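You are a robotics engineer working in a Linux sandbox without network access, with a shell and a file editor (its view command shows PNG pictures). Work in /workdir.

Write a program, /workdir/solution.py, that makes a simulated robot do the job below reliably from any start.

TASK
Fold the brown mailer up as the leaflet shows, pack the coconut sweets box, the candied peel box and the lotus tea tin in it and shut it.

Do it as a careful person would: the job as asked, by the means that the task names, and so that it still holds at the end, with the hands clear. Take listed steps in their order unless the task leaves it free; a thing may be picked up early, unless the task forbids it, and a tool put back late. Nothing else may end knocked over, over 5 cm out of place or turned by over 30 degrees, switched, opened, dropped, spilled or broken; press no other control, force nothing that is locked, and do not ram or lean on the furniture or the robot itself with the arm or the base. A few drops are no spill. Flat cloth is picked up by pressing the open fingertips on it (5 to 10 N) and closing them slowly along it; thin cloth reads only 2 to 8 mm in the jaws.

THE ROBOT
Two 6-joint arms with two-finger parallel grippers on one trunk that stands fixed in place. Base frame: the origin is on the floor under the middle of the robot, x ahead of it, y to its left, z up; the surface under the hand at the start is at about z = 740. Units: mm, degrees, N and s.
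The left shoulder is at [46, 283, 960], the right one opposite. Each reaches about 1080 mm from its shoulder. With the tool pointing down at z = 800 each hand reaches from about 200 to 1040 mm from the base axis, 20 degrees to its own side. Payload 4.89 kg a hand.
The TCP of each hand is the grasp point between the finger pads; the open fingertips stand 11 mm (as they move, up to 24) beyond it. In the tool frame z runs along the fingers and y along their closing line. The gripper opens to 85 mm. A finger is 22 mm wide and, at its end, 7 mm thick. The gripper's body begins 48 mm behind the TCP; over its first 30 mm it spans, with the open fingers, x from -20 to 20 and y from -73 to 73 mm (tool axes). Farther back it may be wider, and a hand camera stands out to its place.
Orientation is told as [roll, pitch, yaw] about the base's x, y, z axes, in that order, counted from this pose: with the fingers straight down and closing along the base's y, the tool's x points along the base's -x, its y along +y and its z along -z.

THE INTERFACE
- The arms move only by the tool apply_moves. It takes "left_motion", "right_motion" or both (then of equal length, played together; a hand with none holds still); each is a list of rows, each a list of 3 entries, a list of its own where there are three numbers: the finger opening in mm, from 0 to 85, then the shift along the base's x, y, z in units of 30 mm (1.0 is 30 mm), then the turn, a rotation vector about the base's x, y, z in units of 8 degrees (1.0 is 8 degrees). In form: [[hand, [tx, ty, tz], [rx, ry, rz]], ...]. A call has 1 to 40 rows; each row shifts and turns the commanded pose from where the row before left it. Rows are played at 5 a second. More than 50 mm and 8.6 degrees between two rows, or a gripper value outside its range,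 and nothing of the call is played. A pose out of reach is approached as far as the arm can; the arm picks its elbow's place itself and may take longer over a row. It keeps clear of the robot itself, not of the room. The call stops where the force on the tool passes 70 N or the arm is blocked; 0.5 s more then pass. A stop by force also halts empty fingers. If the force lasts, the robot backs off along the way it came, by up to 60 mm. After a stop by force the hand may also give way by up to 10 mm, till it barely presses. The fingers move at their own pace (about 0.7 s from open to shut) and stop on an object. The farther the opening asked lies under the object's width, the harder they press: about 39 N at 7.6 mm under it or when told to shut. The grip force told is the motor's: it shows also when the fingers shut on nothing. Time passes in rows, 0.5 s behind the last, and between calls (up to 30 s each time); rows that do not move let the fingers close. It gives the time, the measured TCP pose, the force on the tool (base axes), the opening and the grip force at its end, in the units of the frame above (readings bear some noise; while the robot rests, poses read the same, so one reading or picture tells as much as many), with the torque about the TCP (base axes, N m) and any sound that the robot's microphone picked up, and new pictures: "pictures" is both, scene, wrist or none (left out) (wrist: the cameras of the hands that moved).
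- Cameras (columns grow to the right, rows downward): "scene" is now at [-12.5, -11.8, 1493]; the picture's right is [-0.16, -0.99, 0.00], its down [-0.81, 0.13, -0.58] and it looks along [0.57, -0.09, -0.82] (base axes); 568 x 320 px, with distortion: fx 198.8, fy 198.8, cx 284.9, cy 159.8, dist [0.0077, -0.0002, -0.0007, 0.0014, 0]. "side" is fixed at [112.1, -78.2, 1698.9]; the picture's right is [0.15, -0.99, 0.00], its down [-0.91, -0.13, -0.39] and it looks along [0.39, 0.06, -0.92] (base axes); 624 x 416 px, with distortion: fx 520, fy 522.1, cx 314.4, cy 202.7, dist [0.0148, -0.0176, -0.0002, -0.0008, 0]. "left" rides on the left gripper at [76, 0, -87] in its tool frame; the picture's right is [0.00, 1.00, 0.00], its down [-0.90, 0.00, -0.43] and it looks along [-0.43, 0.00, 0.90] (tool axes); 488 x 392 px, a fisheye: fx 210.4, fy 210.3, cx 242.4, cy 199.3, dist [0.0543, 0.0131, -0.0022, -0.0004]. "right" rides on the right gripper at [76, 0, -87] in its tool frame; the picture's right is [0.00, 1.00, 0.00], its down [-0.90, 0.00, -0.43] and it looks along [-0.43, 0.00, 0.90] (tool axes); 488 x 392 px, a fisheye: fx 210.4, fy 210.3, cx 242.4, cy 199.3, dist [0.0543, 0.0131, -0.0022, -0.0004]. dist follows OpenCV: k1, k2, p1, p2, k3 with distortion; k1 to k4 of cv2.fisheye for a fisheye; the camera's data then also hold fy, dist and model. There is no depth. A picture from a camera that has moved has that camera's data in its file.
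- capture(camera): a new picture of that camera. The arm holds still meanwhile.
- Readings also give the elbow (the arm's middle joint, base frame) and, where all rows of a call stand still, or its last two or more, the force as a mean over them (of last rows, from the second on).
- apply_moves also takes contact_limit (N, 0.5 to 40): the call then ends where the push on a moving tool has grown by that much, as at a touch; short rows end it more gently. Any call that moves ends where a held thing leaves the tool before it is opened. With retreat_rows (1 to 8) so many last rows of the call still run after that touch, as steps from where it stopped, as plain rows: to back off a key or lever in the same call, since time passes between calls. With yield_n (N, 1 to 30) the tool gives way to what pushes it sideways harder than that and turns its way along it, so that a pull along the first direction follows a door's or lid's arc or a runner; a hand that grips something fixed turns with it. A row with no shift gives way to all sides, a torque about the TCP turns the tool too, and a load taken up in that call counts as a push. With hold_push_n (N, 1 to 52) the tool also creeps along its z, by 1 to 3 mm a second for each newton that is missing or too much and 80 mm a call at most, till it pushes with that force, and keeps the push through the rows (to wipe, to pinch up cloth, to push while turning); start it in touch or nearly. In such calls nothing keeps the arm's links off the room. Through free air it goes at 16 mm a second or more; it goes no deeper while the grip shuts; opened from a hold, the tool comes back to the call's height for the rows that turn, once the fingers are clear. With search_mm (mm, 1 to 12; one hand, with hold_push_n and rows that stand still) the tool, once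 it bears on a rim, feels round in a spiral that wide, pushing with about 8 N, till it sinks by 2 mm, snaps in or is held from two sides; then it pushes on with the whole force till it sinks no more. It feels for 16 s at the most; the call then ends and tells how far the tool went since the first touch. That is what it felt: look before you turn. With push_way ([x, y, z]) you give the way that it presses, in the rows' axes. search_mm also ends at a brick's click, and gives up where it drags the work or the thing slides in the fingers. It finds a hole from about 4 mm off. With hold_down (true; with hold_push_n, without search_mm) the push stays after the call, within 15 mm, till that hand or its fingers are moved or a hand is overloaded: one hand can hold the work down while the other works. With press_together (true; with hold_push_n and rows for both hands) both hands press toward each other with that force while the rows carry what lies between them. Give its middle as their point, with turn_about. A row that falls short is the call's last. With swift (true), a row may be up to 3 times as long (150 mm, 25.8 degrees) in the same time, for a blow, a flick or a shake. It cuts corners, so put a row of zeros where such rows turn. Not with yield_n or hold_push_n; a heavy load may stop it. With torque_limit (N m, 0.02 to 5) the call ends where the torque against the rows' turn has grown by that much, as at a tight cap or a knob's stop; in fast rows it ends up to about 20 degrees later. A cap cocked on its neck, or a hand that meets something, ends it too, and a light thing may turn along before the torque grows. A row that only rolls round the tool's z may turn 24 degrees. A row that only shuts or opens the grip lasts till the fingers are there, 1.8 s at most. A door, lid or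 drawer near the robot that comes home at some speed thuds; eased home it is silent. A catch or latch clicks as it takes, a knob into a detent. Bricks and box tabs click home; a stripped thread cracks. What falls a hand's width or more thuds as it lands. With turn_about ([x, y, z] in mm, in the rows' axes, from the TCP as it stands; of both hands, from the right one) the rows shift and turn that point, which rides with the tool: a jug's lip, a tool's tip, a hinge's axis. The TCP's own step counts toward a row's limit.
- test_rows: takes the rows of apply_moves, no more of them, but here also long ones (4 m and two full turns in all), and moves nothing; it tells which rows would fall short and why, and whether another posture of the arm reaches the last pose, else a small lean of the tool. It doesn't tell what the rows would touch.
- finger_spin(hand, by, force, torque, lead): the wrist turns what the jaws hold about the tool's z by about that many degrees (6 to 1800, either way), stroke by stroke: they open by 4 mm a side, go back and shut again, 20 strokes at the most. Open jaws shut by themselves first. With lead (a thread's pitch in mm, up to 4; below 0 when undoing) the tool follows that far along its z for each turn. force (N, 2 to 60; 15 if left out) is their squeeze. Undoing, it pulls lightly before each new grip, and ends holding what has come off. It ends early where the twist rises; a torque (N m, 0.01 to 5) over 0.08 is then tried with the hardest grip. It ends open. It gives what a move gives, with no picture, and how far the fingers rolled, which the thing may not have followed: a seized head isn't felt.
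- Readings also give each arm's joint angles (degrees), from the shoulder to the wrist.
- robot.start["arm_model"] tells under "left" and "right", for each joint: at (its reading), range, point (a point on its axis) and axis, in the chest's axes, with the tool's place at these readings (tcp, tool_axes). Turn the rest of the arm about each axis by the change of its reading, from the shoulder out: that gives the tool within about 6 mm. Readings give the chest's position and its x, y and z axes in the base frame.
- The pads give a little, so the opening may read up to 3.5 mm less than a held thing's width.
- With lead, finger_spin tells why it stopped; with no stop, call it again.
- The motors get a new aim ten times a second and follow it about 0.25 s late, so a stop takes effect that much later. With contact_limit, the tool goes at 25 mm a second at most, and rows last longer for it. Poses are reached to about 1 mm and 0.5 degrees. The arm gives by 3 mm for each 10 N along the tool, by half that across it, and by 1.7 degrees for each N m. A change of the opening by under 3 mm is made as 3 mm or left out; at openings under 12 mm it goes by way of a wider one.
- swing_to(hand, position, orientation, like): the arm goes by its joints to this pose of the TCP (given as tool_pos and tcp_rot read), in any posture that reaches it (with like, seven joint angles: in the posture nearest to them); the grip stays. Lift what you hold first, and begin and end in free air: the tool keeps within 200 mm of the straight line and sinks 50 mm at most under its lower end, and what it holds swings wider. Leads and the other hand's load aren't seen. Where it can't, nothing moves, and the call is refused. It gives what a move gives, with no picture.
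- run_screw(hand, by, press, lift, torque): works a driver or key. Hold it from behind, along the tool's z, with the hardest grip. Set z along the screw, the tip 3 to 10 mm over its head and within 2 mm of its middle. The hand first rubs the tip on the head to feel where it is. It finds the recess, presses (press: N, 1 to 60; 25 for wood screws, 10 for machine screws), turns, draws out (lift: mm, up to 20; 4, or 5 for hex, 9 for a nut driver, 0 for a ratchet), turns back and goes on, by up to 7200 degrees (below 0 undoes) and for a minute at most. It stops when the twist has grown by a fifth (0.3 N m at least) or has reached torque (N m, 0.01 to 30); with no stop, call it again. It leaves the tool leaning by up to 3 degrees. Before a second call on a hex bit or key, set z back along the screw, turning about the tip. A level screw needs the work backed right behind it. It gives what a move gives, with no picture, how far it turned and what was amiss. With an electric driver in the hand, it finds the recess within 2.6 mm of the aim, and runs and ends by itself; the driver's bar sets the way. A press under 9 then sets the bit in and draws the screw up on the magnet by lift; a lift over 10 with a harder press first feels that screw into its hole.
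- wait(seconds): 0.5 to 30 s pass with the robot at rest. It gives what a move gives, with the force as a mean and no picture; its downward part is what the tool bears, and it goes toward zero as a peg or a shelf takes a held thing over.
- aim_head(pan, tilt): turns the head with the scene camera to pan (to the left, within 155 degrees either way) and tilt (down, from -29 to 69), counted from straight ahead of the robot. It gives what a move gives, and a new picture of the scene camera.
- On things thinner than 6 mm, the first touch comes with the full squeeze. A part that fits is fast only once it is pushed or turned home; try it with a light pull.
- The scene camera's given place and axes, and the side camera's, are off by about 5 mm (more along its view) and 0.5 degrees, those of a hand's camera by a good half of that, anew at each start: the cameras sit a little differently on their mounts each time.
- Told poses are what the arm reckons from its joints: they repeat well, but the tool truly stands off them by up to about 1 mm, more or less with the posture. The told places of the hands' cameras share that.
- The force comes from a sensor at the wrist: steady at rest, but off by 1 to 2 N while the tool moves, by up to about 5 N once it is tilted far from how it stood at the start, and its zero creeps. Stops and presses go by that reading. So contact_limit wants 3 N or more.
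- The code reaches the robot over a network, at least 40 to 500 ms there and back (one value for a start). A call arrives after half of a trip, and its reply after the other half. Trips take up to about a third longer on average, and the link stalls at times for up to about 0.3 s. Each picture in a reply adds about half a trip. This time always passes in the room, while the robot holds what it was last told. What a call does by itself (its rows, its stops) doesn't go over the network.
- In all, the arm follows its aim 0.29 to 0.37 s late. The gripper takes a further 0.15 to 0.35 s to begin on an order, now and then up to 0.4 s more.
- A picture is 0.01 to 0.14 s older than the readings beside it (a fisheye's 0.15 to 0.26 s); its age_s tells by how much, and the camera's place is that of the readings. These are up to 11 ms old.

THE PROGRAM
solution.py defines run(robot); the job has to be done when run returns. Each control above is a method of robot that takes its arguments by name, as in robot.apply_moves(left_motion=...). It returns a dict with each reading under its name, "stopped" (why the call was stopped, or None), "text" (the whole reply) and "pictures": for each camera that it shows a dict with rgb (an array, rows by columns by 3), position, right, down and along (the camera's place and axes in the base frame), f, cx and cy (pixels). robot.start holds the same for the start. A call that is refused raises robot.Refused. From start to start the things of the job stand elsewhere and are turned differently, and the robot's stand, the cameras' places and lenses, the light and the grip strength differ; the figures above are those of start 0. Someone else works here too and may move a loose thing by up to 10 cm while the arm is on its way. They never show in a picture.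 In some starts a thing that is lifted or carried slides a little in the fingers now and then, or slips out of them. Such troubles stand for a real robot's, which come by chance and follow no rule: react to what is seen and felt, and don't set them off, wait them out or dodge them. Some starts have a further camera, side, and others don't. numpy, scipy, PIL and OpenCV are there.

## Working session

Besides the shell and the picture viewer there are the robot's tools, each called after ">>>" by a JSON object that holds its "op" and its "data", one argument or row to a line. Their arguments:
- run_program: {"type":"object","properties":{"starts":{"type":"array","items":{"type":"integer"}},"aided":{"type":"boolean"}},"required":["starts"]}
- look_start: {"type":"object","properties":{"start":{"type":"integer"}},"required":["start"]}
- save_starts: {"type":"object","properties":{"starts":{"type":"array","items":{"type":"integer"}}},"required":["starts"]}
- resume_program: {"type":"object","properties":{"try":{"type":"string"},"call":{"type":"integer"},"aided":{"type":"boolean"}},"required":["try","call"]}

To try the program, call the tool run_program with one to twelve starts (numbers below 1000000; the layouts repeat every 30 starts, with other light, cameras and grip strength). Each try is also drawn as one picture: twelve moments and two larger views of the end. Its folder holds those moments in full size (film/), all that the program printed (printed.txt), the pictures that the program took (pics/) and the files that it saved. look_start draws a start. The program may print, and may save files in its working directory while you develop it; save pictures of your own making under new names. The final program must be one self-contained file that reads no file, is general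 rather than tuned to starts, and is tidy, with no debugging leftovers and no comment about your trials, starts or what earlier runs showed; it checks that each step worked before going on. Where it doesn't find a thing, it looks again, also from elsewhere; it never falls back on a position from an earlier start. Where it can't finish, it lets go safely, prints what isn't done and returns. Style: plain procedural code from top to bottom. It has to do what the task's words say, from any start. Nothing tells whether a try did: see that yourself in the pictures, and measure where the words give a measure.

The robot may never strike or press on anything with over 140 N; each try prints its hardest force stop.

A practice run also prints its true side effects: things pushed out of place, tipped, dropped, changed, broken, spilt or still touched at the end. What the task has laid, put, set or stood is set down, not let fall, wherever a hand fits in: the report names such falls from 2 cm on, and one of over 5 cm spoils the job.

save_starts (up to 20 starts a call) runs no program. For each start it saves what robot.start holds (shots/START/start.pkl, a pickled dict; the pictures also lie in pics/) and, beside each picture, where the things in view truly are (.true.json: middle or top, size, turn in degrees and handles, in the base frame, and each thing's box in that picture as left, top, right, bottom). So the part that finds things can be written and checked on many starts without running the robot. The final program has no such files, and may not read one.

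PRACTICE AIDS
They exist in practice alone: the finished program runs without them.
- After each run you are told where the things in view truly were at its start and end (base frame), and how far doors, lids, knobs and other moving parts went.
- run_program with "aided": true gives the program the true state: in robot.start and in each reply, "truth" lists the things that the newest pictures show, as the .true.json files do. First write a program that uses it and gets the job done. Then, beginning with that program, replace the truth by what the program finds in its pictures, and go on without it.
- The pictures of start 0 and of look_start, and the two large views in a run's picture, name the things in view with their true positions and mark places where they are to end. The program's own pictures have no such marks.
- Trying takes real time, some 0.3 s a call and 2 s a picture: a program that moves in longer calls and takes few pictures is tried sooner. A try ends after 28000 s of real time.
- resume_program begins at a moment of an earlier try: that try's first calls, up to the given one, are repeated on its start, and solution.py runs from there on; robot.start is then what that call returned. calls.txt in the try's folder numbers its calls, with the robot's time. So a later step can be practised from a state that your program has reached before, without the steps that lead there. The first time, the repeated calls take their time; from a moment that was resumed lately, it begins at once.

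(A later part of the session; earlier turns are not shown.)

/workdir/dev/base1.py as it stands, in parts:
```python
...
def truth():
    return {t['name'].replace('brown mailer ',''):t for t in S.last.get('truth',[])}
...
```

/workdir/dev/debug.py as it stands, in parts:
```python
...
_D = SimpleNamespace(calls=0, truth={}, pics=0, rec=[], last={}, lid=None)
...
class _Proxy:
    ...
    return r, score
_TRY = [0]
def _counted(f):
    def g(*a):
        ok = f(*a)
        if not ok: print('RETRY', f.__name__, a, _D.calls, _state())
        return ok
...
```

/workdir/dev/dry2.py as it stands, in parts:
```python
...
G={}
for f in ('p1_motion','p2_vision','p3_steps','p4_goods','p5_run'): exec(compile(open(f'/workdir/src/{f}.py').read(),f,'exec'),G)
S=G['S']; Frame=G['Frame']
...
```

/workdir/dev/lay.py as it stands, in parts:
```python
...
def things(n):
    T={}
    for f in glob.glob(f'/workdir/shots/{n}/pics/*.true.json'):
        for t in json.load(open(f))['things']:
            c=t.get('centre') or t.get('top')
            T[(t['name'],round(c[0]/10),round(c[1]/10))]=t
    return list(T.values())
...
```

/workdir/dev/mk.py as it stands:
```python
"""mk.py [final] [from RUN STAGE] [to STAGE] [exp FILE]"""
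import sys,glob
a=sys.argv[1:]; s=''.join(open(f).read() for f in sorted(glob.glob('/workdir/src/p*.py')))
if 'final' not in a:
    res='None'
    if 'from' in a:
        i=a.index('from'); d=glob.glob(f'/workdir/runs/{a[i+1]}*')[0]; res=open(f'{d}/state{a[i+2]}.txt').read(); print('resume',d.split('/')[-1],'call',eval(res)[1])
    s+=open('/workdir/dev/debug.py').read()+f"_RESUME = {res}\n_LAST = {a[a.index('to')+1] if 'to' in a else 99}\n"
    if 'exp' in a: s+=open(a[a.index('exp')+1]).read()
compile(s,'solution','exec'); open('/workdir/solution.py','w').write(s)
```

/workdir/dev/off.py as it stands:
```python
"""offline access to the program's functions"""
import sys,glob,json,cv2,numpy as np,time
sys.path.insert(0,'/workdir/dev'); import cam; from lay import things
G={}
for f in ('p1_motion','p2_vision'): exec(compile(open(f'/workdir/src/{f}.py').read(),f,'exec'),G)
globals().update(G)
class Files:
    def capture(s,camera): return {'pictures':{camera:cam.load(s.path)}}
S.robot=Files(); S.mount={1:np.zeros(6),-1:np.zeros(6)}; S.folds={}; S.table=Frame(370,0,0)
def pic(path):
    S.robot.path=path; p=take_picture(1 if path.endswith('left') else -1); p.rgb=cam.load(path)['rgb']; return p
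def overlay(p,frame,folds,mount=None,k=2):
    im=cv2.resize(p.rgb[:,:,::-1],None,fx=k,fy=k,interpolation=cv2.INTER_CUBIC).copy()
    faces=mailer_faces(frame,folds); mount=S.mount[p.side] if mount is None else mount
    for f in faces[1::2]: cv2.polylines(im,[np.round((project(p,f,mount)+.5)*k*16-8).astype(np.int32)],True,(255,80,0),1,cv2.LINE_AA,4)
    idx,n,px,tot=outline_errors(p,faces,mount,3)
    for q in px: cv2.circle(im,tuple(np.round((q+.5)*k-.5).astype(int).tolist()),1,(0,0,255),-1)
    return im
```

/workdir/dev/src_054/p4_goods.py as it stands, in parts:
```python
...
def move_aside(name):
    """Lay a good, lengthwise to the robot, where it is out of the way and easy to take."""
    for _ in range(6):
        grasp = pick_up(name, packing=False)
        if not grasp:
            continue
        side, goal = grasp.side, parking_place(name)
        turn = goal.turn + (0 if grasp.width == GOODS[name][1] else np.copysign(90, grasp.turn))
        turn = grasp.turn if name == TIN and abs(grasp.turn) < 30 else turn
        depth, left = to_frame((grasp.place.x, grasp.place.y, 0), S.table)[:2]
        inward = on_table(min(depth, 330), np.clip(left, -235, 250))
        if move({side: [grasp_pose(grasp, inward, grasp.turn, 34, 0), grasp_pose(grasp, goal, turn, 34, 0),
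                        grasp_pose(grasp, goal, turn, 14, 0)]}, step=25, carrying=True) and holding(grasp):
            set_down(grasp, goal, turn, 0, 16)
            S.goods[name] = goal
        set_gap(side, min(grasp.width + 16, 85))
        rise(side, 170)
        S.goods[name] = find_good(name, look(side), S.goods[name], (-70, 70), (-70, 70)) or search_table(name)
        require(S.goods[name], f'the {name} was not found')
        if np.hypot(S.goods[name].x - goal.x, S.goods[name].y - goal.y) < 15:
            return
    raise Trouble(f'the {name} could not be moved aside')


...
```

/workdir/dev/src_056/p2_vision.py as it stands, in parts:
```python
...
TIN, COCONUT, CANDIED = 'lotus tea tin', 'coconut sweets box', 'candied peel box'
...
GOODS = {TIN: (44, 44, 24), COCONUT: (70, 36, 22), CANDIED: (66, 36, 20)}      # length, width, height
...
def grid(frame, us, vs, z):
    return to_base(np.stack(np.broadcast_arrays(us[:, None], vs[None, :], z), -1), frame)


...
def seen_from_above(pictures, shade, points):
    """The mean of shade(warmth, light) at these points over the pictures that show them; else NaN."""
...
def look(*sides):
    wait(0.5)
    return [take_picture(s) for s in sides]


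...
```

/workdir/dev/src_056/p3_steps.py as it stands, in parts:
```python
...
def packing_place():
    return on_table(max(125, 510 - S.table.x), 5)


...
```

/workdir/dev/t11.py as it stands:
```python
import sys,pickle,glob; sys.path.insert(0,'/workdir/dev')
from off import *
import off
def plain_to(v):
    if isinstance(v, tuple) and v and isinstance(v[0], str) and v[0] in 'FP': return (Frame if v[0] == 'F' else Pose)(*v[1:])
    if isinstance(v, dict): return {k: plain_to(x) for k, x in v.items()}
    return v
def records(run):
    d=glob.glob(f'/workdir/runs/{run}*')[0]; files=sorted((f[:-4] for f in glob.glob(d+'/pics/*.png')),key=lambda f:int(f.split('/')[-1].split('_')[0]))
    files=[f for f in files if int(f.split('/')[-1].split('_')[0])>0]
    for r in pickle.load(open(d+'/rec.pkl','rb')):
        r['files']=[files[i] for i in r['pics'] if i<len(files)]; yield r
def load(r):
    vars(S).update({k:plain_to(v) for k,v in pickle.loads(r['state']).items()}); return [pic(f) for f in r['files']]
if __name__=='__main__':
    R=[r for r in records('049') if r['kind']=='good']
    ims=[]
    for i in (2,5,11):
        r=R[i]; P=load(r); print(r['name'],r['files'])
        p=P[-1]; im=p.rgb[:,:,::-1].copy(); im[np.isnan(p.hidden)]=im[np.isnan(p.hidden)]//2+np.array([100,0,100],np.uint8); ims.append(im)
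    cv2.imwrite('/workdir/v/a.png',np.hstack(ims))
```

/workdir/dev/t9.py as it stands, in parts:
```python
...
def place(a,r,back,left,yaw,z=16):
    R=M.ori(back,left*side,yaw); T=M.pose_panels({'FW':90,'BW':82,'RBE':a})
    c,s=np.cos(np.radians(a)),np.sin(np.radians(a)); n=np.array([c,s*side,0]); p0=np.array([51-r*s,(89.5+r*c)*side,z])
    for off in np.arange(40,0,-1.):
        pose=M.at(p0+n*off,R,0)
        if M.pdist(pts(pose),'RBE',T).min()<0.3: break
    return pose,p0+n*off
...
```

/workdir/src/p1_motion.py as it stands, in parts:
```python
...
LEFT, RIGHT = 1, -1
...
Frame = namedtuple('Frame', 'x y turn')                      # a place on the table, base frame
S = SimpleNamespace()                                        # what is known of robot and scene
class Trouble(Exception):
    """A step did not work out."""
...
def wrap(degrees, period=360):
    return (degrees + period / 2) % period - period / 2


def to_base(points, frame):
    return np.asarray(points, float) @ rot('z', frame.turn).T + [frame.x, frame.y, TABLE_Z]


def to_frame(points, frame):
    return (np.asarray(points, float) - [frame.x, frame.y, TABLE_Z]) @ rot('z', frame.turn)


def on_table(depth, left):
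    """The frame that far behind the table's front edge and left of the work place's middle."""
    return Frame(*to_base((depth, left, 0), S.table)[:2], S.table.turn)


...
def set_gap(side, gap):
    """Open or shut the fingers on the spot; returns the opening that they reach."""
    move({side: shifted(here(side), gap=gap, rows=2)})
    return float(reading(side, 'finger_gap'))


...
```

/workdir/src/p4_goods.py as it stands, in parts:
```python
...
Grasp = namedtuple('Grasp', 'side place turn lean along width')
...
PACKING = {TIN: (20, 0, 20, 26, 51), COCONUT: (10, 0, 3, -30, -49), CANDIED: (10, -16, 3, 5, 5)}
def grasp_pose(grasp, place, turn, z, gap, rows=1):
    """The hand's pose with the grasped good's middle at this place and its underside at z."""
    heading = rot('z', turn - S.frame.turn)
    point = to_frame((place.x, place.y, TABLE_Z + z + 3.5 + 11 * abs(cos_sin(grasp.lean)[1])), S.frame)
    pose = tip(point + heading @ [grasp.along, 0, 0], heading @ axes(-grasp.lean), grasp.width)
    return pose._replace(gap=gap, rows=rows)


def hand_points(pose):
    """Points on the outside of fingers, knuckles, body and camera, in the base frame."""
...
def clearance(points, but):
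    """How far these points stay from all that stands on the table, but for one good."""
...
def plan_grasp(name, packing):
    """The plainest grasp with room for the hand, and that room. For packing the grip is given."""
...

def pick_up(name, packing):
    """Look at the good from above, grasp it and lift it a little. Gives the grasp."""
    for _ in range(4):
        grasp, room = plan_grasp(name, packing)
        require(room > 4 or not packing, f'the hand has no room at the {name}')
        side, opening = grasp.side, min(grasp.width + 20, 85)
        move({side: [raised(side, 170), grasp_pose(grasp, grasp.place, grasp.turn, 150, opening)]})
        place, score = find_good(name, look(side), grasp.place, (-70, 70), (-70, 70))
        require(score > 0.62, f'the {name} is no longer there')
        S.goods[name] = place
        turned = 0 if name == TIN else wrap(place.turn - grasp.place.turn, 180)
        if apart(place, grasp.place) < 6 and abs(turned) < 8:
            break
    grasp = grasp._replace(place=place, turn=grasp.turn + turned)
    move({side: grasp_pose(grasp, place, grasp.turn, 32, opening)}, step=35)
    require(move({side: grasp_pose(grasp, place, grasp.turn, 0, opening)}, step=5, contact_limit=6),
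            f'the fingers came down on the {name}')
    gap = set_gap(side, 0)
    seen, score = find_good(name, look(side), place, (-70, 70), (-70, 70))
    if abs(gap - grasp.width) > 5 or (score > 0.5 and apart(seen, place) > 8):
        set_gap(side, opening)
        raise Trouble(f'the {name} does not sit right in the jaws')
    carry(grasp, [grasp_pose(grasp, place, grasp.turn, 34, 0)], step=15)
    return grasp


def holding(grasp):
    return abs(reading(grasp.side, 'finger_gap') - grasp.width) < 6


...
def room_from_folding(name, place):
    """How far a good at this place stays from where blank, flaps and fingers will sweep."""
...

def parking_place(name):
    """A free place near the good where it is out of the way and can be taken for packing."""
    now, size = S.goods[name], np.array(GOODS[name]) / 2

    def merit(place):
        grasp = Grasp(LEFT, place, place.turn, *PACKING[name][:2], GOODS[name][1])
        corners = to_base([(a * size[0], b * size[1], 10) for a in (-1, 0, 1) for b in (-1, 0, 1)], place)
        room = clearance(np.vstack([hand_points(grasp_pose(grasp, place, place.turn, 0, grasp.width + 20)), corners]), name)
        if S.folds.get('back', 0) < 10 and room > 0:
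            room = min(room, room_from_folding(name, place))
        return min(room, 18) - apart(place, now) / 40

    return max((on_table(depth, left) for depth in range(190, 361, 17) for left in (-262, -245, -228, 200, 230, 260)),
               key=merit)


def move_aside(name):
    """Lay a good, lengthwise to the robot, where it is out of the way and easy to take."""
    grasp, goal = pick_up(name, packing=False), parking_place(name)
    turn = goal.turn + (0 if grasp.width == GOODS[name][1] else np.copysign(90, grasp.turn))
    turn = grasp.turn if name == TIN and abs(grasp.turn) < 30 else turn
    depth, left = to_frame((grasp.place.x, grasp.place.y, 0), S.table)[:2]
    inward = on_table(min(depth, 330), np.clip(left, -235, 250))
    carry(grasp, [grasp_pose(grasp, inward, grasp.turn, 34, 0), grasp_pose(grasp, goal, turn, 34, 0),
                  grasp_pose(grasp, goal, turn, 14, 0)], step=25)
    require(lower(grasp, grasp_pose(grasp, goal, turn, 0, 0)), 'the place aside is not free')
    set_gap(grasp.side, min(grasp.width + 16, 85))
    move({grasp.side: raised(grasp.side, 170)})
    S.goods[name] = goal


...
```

View /workdir/v/a.png

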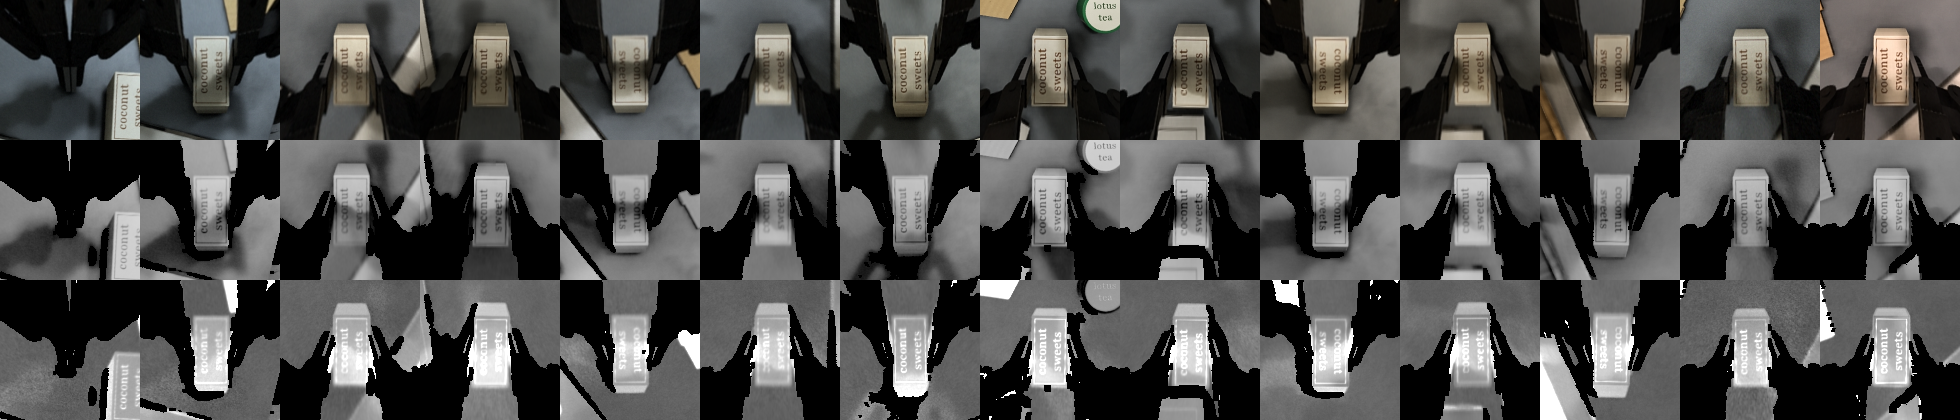

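```bash
cd /workdir && cat dev/lay.py | head -30; cat > dev/t17.py <<'EOF'
import sys; sys.path.insert(0,'/workdir/dev')
from t11 import *
for run in ('057_start45','057_start51','057_start54','057_start55','057_start56','057_start57','057_start58','057_start59','057_start60','057_start61'):
    R=[r for r in records(run) if r['kind']=='good' and r['args'][1]==(-70,70) and r['name']!=TIN]
    k={}
    for r in R:
        P=load(r); p=P[-1]
        if p.position[2]>740+200: continue
        k[r['name']]=k.get(r['name'],0)+1
        if k[r['name']]>2: continue
        fr=Frame(*r['args'][0]); L,W,H=GOODS[r['name']]
        out=[]
        for d in (-30,-22,-15,-10,-5,0,5,10,15,22,30):
            strip=grid(fr,d+np.arange(3-L/2,L/2-2),np.arange(-8.,9),H)
            out.append(np.nanmean(seen_from_above(P,lambda w,_:w>0.1,strip)))
        strip=grid(fr,np.arange(3-L/2,L/2-2),np.arange(-8.,9),H); w=seen_from_above(P,lambda w,_:w,strip)
        print(run[9:],r['name'][:4],' '.join(f'{o:.2f}' for o in out),'| p5',np.nanpercentile(w,5).round(2),'seen',np.isfinite(w).mean().round(2))
EOF
python3 dev/t17.py
```

```text
import json,glob,pickle,numpy as np
def things(n):
    T={}
    for f in glob.glob(f'/workdir/shots/{n}/pics/*.true.json'):
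        for t in json.load(open(f))['things']:
            c=t.get('centre') or t.get('top')
            T[(t['name'],round(c[0]/10),round(c[1]/10))]=t
    return list(T.values())
if __name__=='__main__':
  for n in range(30):
    T=things(n); g=lambda k:[t for t in T if t['name']==k]
    H=g('filter housing'); m=g('brown mailer')[0]; lf=g('leaflet')
    e=min(h['centre'][0] for h in H)-91 if H else 0; yc=H[0]['centre'][1]+378 if H else 0
    f=lambda t:f"({t['centre'][0]-e:4.0f},{t['centre'][1]-yc:4.0f},{(t['yaw']+90)%180-90:4.0f})"
    st=pickle.load(open(f'/workdir/shots/{n}/start.pkl','rb'))
    print(f"{n:2} e{e:.0f} yc{yc:4.0f} nH{len(H)} M({m['centre'][0]-e:4.0f},{m['centre'][1]-yc:4.0f},{m['yaw']+90:3.0f}) co{f(g('coconut sweets box')[0])} ca{f(g('candied peel box')[0])} tin{f(g('lotus tea tin')[0])} lf{f(lf[0]) if lf else ''} {'side' if 'side' in st['pictures'] else ''}",sorted({t['name'] for t in T if not any(k in t['name'] for k in('mailer','box','tin','housing','leaflet','end piece'))}))
45 coco 0.04 0.18 0.53 0.36 0.22 0.07 0.04 0.03 0.02 0.02 0.01 | p5 -0.03 seen 0.11
45 coco 0.57 0.69 0.80 0.88 0.95 1.00 1.00 1.00 1.00 0.91 0.77 | p5 0.17 seen 1.0
51 cand 0.61 0.74 0.85 0.93 1.00 1.00 1.00 1.00 0.93 0.81 0.68 | p5 1.66 seen 1.0
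51 coco 0.77 0.89 1.00 1.00 1.00 1.00 0.97 0.89 0.82 0.71 0.60 | p5 0.17 seen 1.0
51 cand 0.80 0.93 1.00 1.00 1.00 1.00 1.00 0.96 0.88 0.76 0.63 | p5 1.97 seen 1.0
54 coco 0.78 0.91 1.00 1.00 1.00 1.00 1.00 0.95 0.87 0.76 0.64 | p5 0.18 seen 1.0
54 cand 0.66 0.80 0.89 0.95 1.00 1.00 1.00 1.00 1.00 1.00 0.98 | p5 1.1 seen 1.0
55 coco 0.58 0.71 0.82 0.89 0.97 1.00 1.00 1.00 0.92 0.82 0.69 | p5 0.15 seen 1.0
55 cand 0.67 0.80 0.92 1.00 1.00 1.00 1.00 0.92 0.84 0.72 0.59 | p5 1.79 seen 1.0
55 coco 0.77 0.89 1.00 1.00 1.00 1.00 0.97 0.89 0.81 0.71 0.58 | p5 0.16 seen 1.0
55 cand 0.79 0.92 1.00 1.00 1.00 1.00 1.00 0.93 0.85 0.74 0.61 | p5 1.94 seen 1.0
56 coco 0.57 0.69 0.80 0.88 0.95 1.00 1.00 1.00 1.00 1.00 1.00 | p5 0.13 seen 1.0
56 cand 0.90 1.00 1.00 1.00 1.00 1.00 1.00 1.00 1.00 0.97 0.82 | p5 1.54 seen 1.0
56 cand 0.80 0.93 1.00 1.00 1.00 1.00 1.00 0.93 0.85 0.73 0.60 | p5 1.82 seen 1.0
57 coco 0.69 0.82 0.92 1.00 1.00 1.00 1.00 0.96 0.88 0.77 0.64 | p5 0.16 seen 1.0
57 coco 0.76 0.89 0.99 1.00 1.00 1.00 1.00 1.00 1.00 1.00 1.00 | p5 0.16 seen 1.0
58 coco 0.41 0.53 0.64 0.72 0.79 0.87 0.89 0.96 1.00 0.89 0.75 | p5 0.09 seen 1.0
58 coco 0.63 0.75 0.85 0.85 0.85 0.88 0.89 0.87 0.81 0.70 0.67 | p5 0.09 seen 1.0
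58 cand 0.65 0.78 0.90 0.98 1.00 1.00 1.00 1.00 1.00 0.94 0.81 | p5 1.49 seen 1.0
59 cand 0.68 0.81 0.92 1.00 1.00 1.00 1.00 0.94 0.86 0.75 0.61 | p5 1.86 seen 1.0
59 coco 0.60 0.72 0.83 0.91 0.99 1.00 1.00 1.00 1.00 0.89 0.76 | p5 0.19 seen 1.0
59 cand 0.80 0.93 1.00 1.00 1.00 1.00 1.00 0.95 0.87 0.75 0.62 | p5 1.86 seen 1.0
60 coco 0.69 0.81 0.92 0.99 1.00 1.00 0.99 0.91 0.83 0.72 0.60 | p5 0.14 seen 1.0
61 coco 0.68 0.80 0.91 0.99 0.99 1.00 0.99 0.91 0.84 0.76 0.69 | p5 0.13 seen 1.0
61 cand 0.76 0.93 1.00 1.00 1.00 1.00 1.00 1.00 1.00 0.97 0.82 | p5 1.65 seen 1.0
61 coco 0.75 0.88 0.99 1.00 1.00 1.00 1.00 0.92 0.85 0.74 0.61 | p5 0.17 seen 1.0
61 cand 0.82 0.95 1.00 1.00 1.00 1.00 1.00 0.93 0.85 0.74 0.61 | p5 2.09 seen 1.0
```

```bash
cd /workdir && python3 - <<'EOF'
p='src/p4_goods.py'; s=open(p).read()
old=s[s.index("    gap = set_gap(side, 0)\n"):s.index("        set_gap(side, opening)\n        raise Trouble(f'the {name} does not sit")]
s=s.replace(old,"    set_gap(side, 0)\n    if not holding(grasp) or (name != TIN and not box_is_at(name, place, look(side))):\n")
s=s.replace('''def pick_up(name, packing):''','''def box_is_at(name, place, pictures):
    """Whether the box's top, not the bare table, shows along its whole length at this place."""
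    length, _, height = GOODS[name]
    strip = grid(place, np.arange(3 - length / 2, length / 2 - 2), np.arange(-8., 9), height)
    return np.mean(seen_from_above(pictures, lambda warmth, light: (warmth > 0.05) | (light > 0.25), strip) == 0) < 0.22


def pick_up(name, packing):''')
old=s[s.index("    return max((on_table(depth, left) for depth in range(190"):s.index("def move_aside(")]
s=s.replace(old,'''    lefts = (200, 230, 260) if side == LEFT else (-211, -228, -245, -262, -279)
    return max((on_table(depth, left) for depth in range(173, 361, 17) for left in lefts), key=merit)


''')
s=s.replace('''def parking_place(name):
    """A free place near the good where it is out of the way and can be taken for packing."""''','''def parking_place(name, side):
    """A free place on this side where the good is out of the way and can be taken for packing."""''')
s=s.replace("grasp = Grasp(LEFT, place, place.turn, *PACKING","grasp = Grasp(side, place, place.turn, *PACKING")
s=s.replace("    grasp, goal = pick_up(name, packing=False), parking_place(name)\n","    grasp = pick_up(name, packing=False)\n    goal = parking_place(name, grasp.side)\n")
open(p,'w').write(s)
EOF
cat > dev/t18.py <<'EOF'
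"""parking over all layouts, with goods moved at random"""
import sys; sys.path.insert(0,'/workdir/dev')
import numpy as np
from lay import things
G={}
for f in ('p1_motion','p2_vision','p3_steps','p4_goods'): exec(compile(open(f'/workdir/src/{f}.py').read(),f,'exec'),G)
globals().update(G)
rng=np.random.default_rng(0)
def rooms(name,place,side):
    size=np.array(GOODS[name])/2
    grasp=Grasp(side,place,place.turn,*PACKING[name][:2],GOODS[name][1])
    corners=to_base([(a*size[0],b*size[1],10) for a in(-1,0,1) for b in(-1,0,1)],place)
    r=clearance(np.vstack([hand_points(grasp_pose(grasp,place,place.turn,0,grasp.width+20)),corners]),name)
    return round(r),round(clearance(corners,name)),round(room_from_folding(name,place))
for n in range(30):
    T=things(n); g=lambda k:[t for t in T if t['name']==k]
    H=g('filter housing'); m=g('brown mailer')[0]
    e=min(h['centre'][0] for h in H)-91; yc=H[0]['centre'][1]+378
    S.table=Frame(e,yc,0); S.housings=[np.array([e+91+105*k,yc-378,864]) for k in range(3)]
    S.frame=Frame(m['centre'][0],m['centre'][1],wrap(m['yaw']+90)); S.folds={}; S.packed={}
    S.goods={k:Frame(*g(k)[0]['centre'][:2],0 if k==TIN else g(k)[0]['yaw']) for k in GOODS}
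    out=f'{n:2}'
    for name in GOODS:
        if room_from_folding(name,S.goods[name])<8:
            gr,room=plan_grasp(name,False); p=parking_place(name,gr.side)
            out+=f" {name[:4]} r{room:.0f}->{np.round(to_frame((p.x,p.y,0),S.table)[:2]).astype(int).tolist()}{rooms(name,p,gr.side)}"; S.goods[name]=p
    out+=' |'; S.frame=packing_place(); S.folds={'back':90}
    for name in GOODS:
        gr,room=plan_grasp(name,True); out+=f' {name[:4]} {room:.0f}'
        if room<5:
            gr,room=plan_grasp(name,False); p=parking_place(name,gr.side); S.goods[name]=p
            out+=f"(r{room:.0f}->{np.round(to_frame((p.x,p.y,0),S.table)[:2]).astype(int).tolist()} {plan_grasp(name,True)[1]:.0f})"
        S.packed[name]=0
    print(out.replace(', ',','))
EOF
python3 dev/t18.py
```

```text
 0 coco r41->[241,260](45,82,21) | lotu 16 coco 45 cand 22
 1 lotu r15->[241,-228](42,69,18) coco r42->[241,260](45,82,21) cand r30->[326,-245](24,24,39) | lotu 28 coco 45 cand 27
 2 coco r47->[241,260](45,82,21) | lotu 29 coco 45 cand 27
 3 coco r26->[241,260](45,82,21) cand r37->[241,-228](43,43,22) | lotu 24 coco 45 cand 39
 4 coco r108->[241,230](73,107,21) | lotu 31 coco 23 cand 51
 5 lotu r15->[343,-228](16,18,18) coco r96->[241,230](73,107,21) | lotu 16 coco 31 cand 0(r33->[275,-245] 27)
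 6 lotu r40->[326,-228](25,25,18) cand r40->[241,-228](30,30,22) | lotu 42 coco 32 cand 28
 7 lotu r27->[343,-228](18,18,18) coco r106->[241,200](101,107,21) cand r17->[258,-228](30,30,22) | lotu 31 coco 8 cand 30
 8 lotu r14->[343,-228](16,16,18) coco r69->[241,230](73,107,21) | lotu 30 coco 23 cand 31
 9 lotu r15->[241,-245](25,66,34) cand r49->[326,-228](24,24,22) | lotu 25 coco 65 cand 29
10 lotu r51->[241,-228](42,99,18) coco r34->[241,260](45,82,21) cand r110->[326,-228](24,24,22) | lotu 28 coco 45 cand 44
11 lotu r62->[326,-228](20,20,18) cand r30->[241,-228](30,30,22) | lotu 28 coco 34 cand 39
12 | lotu 15 coco 51 cand 19
13 coco r37->[241,260](45,82,21) | lotu 21 coco 45 cand 6
14 coco r17->[326,200](22,22,32) cand r21->[292,-228](20,20,22) | lotu 16 coco 24 cand 28
15 coco r76->[241,260](45,82,21) cand r35->[326,-228](24,24,22) | lotu 16 coco 45 cand 29
16 | lotu 14 coco 32 cand 21
17 coco r44->[241,260](45,82,21) cand r65->[292,-245](19,19,39) | lotu 26 coco 45 cand 27
18 coco r48->[241,260](45,82,21) | lotu 21 coco 45 cand 52
19 coco r65->[241,260](45,82,21) cand r37->[292,-245](18,18,39) | lotu 13 coco 45 cand 27
20 lotu r72->[258,-228](42,86,18) cand r30->[326,-245](13,13,39) | lotu 26 coco 20 cand 27
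21 cand r39->[241,-245](27,67,23) | lotu 13 coco 36 cand 27
22 lotu r36->[326,-228](35,35,18) cand r14->[241,-245](27,30,23) | lotu 38 coco 47 cand 27
23 coco r68->[241,230](73,107,21) cand r30->[241,-245](27,41,23) | lotu 37 coco 20 cand 27
24 lotu r19->[241,-228](42,51,18) | lotu 28 coco 51 cand 20
25 coco r35->[241,260](45,82,21) cand r16->[326,-245](13,13,39) | lotu 27 coco 45 cand 27
26 | lotu 15 coco 63 cand 0(r23->[326,-245] 27)
27 lotu r24->[224,-262](8,17,17) | lotu 14 coco 12 cand 0(r25->[292,-245] 27)
28 lotu r37->[224,-228](31,31,17) | lotu 33 coco 33 cand 24
29 lotu r41->[326,-228](35,35,18) cand r57->[241,-228](30,30,22) | lotu 42 coco 12 cand 29
```

```bash
cd /workdir && python3 - <<'EOF'
p='dev/debug.py'; s=open(p).read()
s=s.replace("_TRY = [0]\n","""_bia = box_is_at
def box_is_at(name, place, pictures):
    ok = _bia(name, place, pictures); t = _D.truth.get(name)
    off = np.round(to_frame(t['centre'], place)[:2]).tolist() if t else None
    print(f'  jaws {_D.calls} {name[:4]} {ok} true off {off}' + ('' if ok and (not t or abs(off[0]) < 8) else ' MISSED'))
    return ok
_TRY = [0]
""")
open(p,'w').write(s)
EOF
python3 dev/mk.py && echo built
```

```text
built
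```

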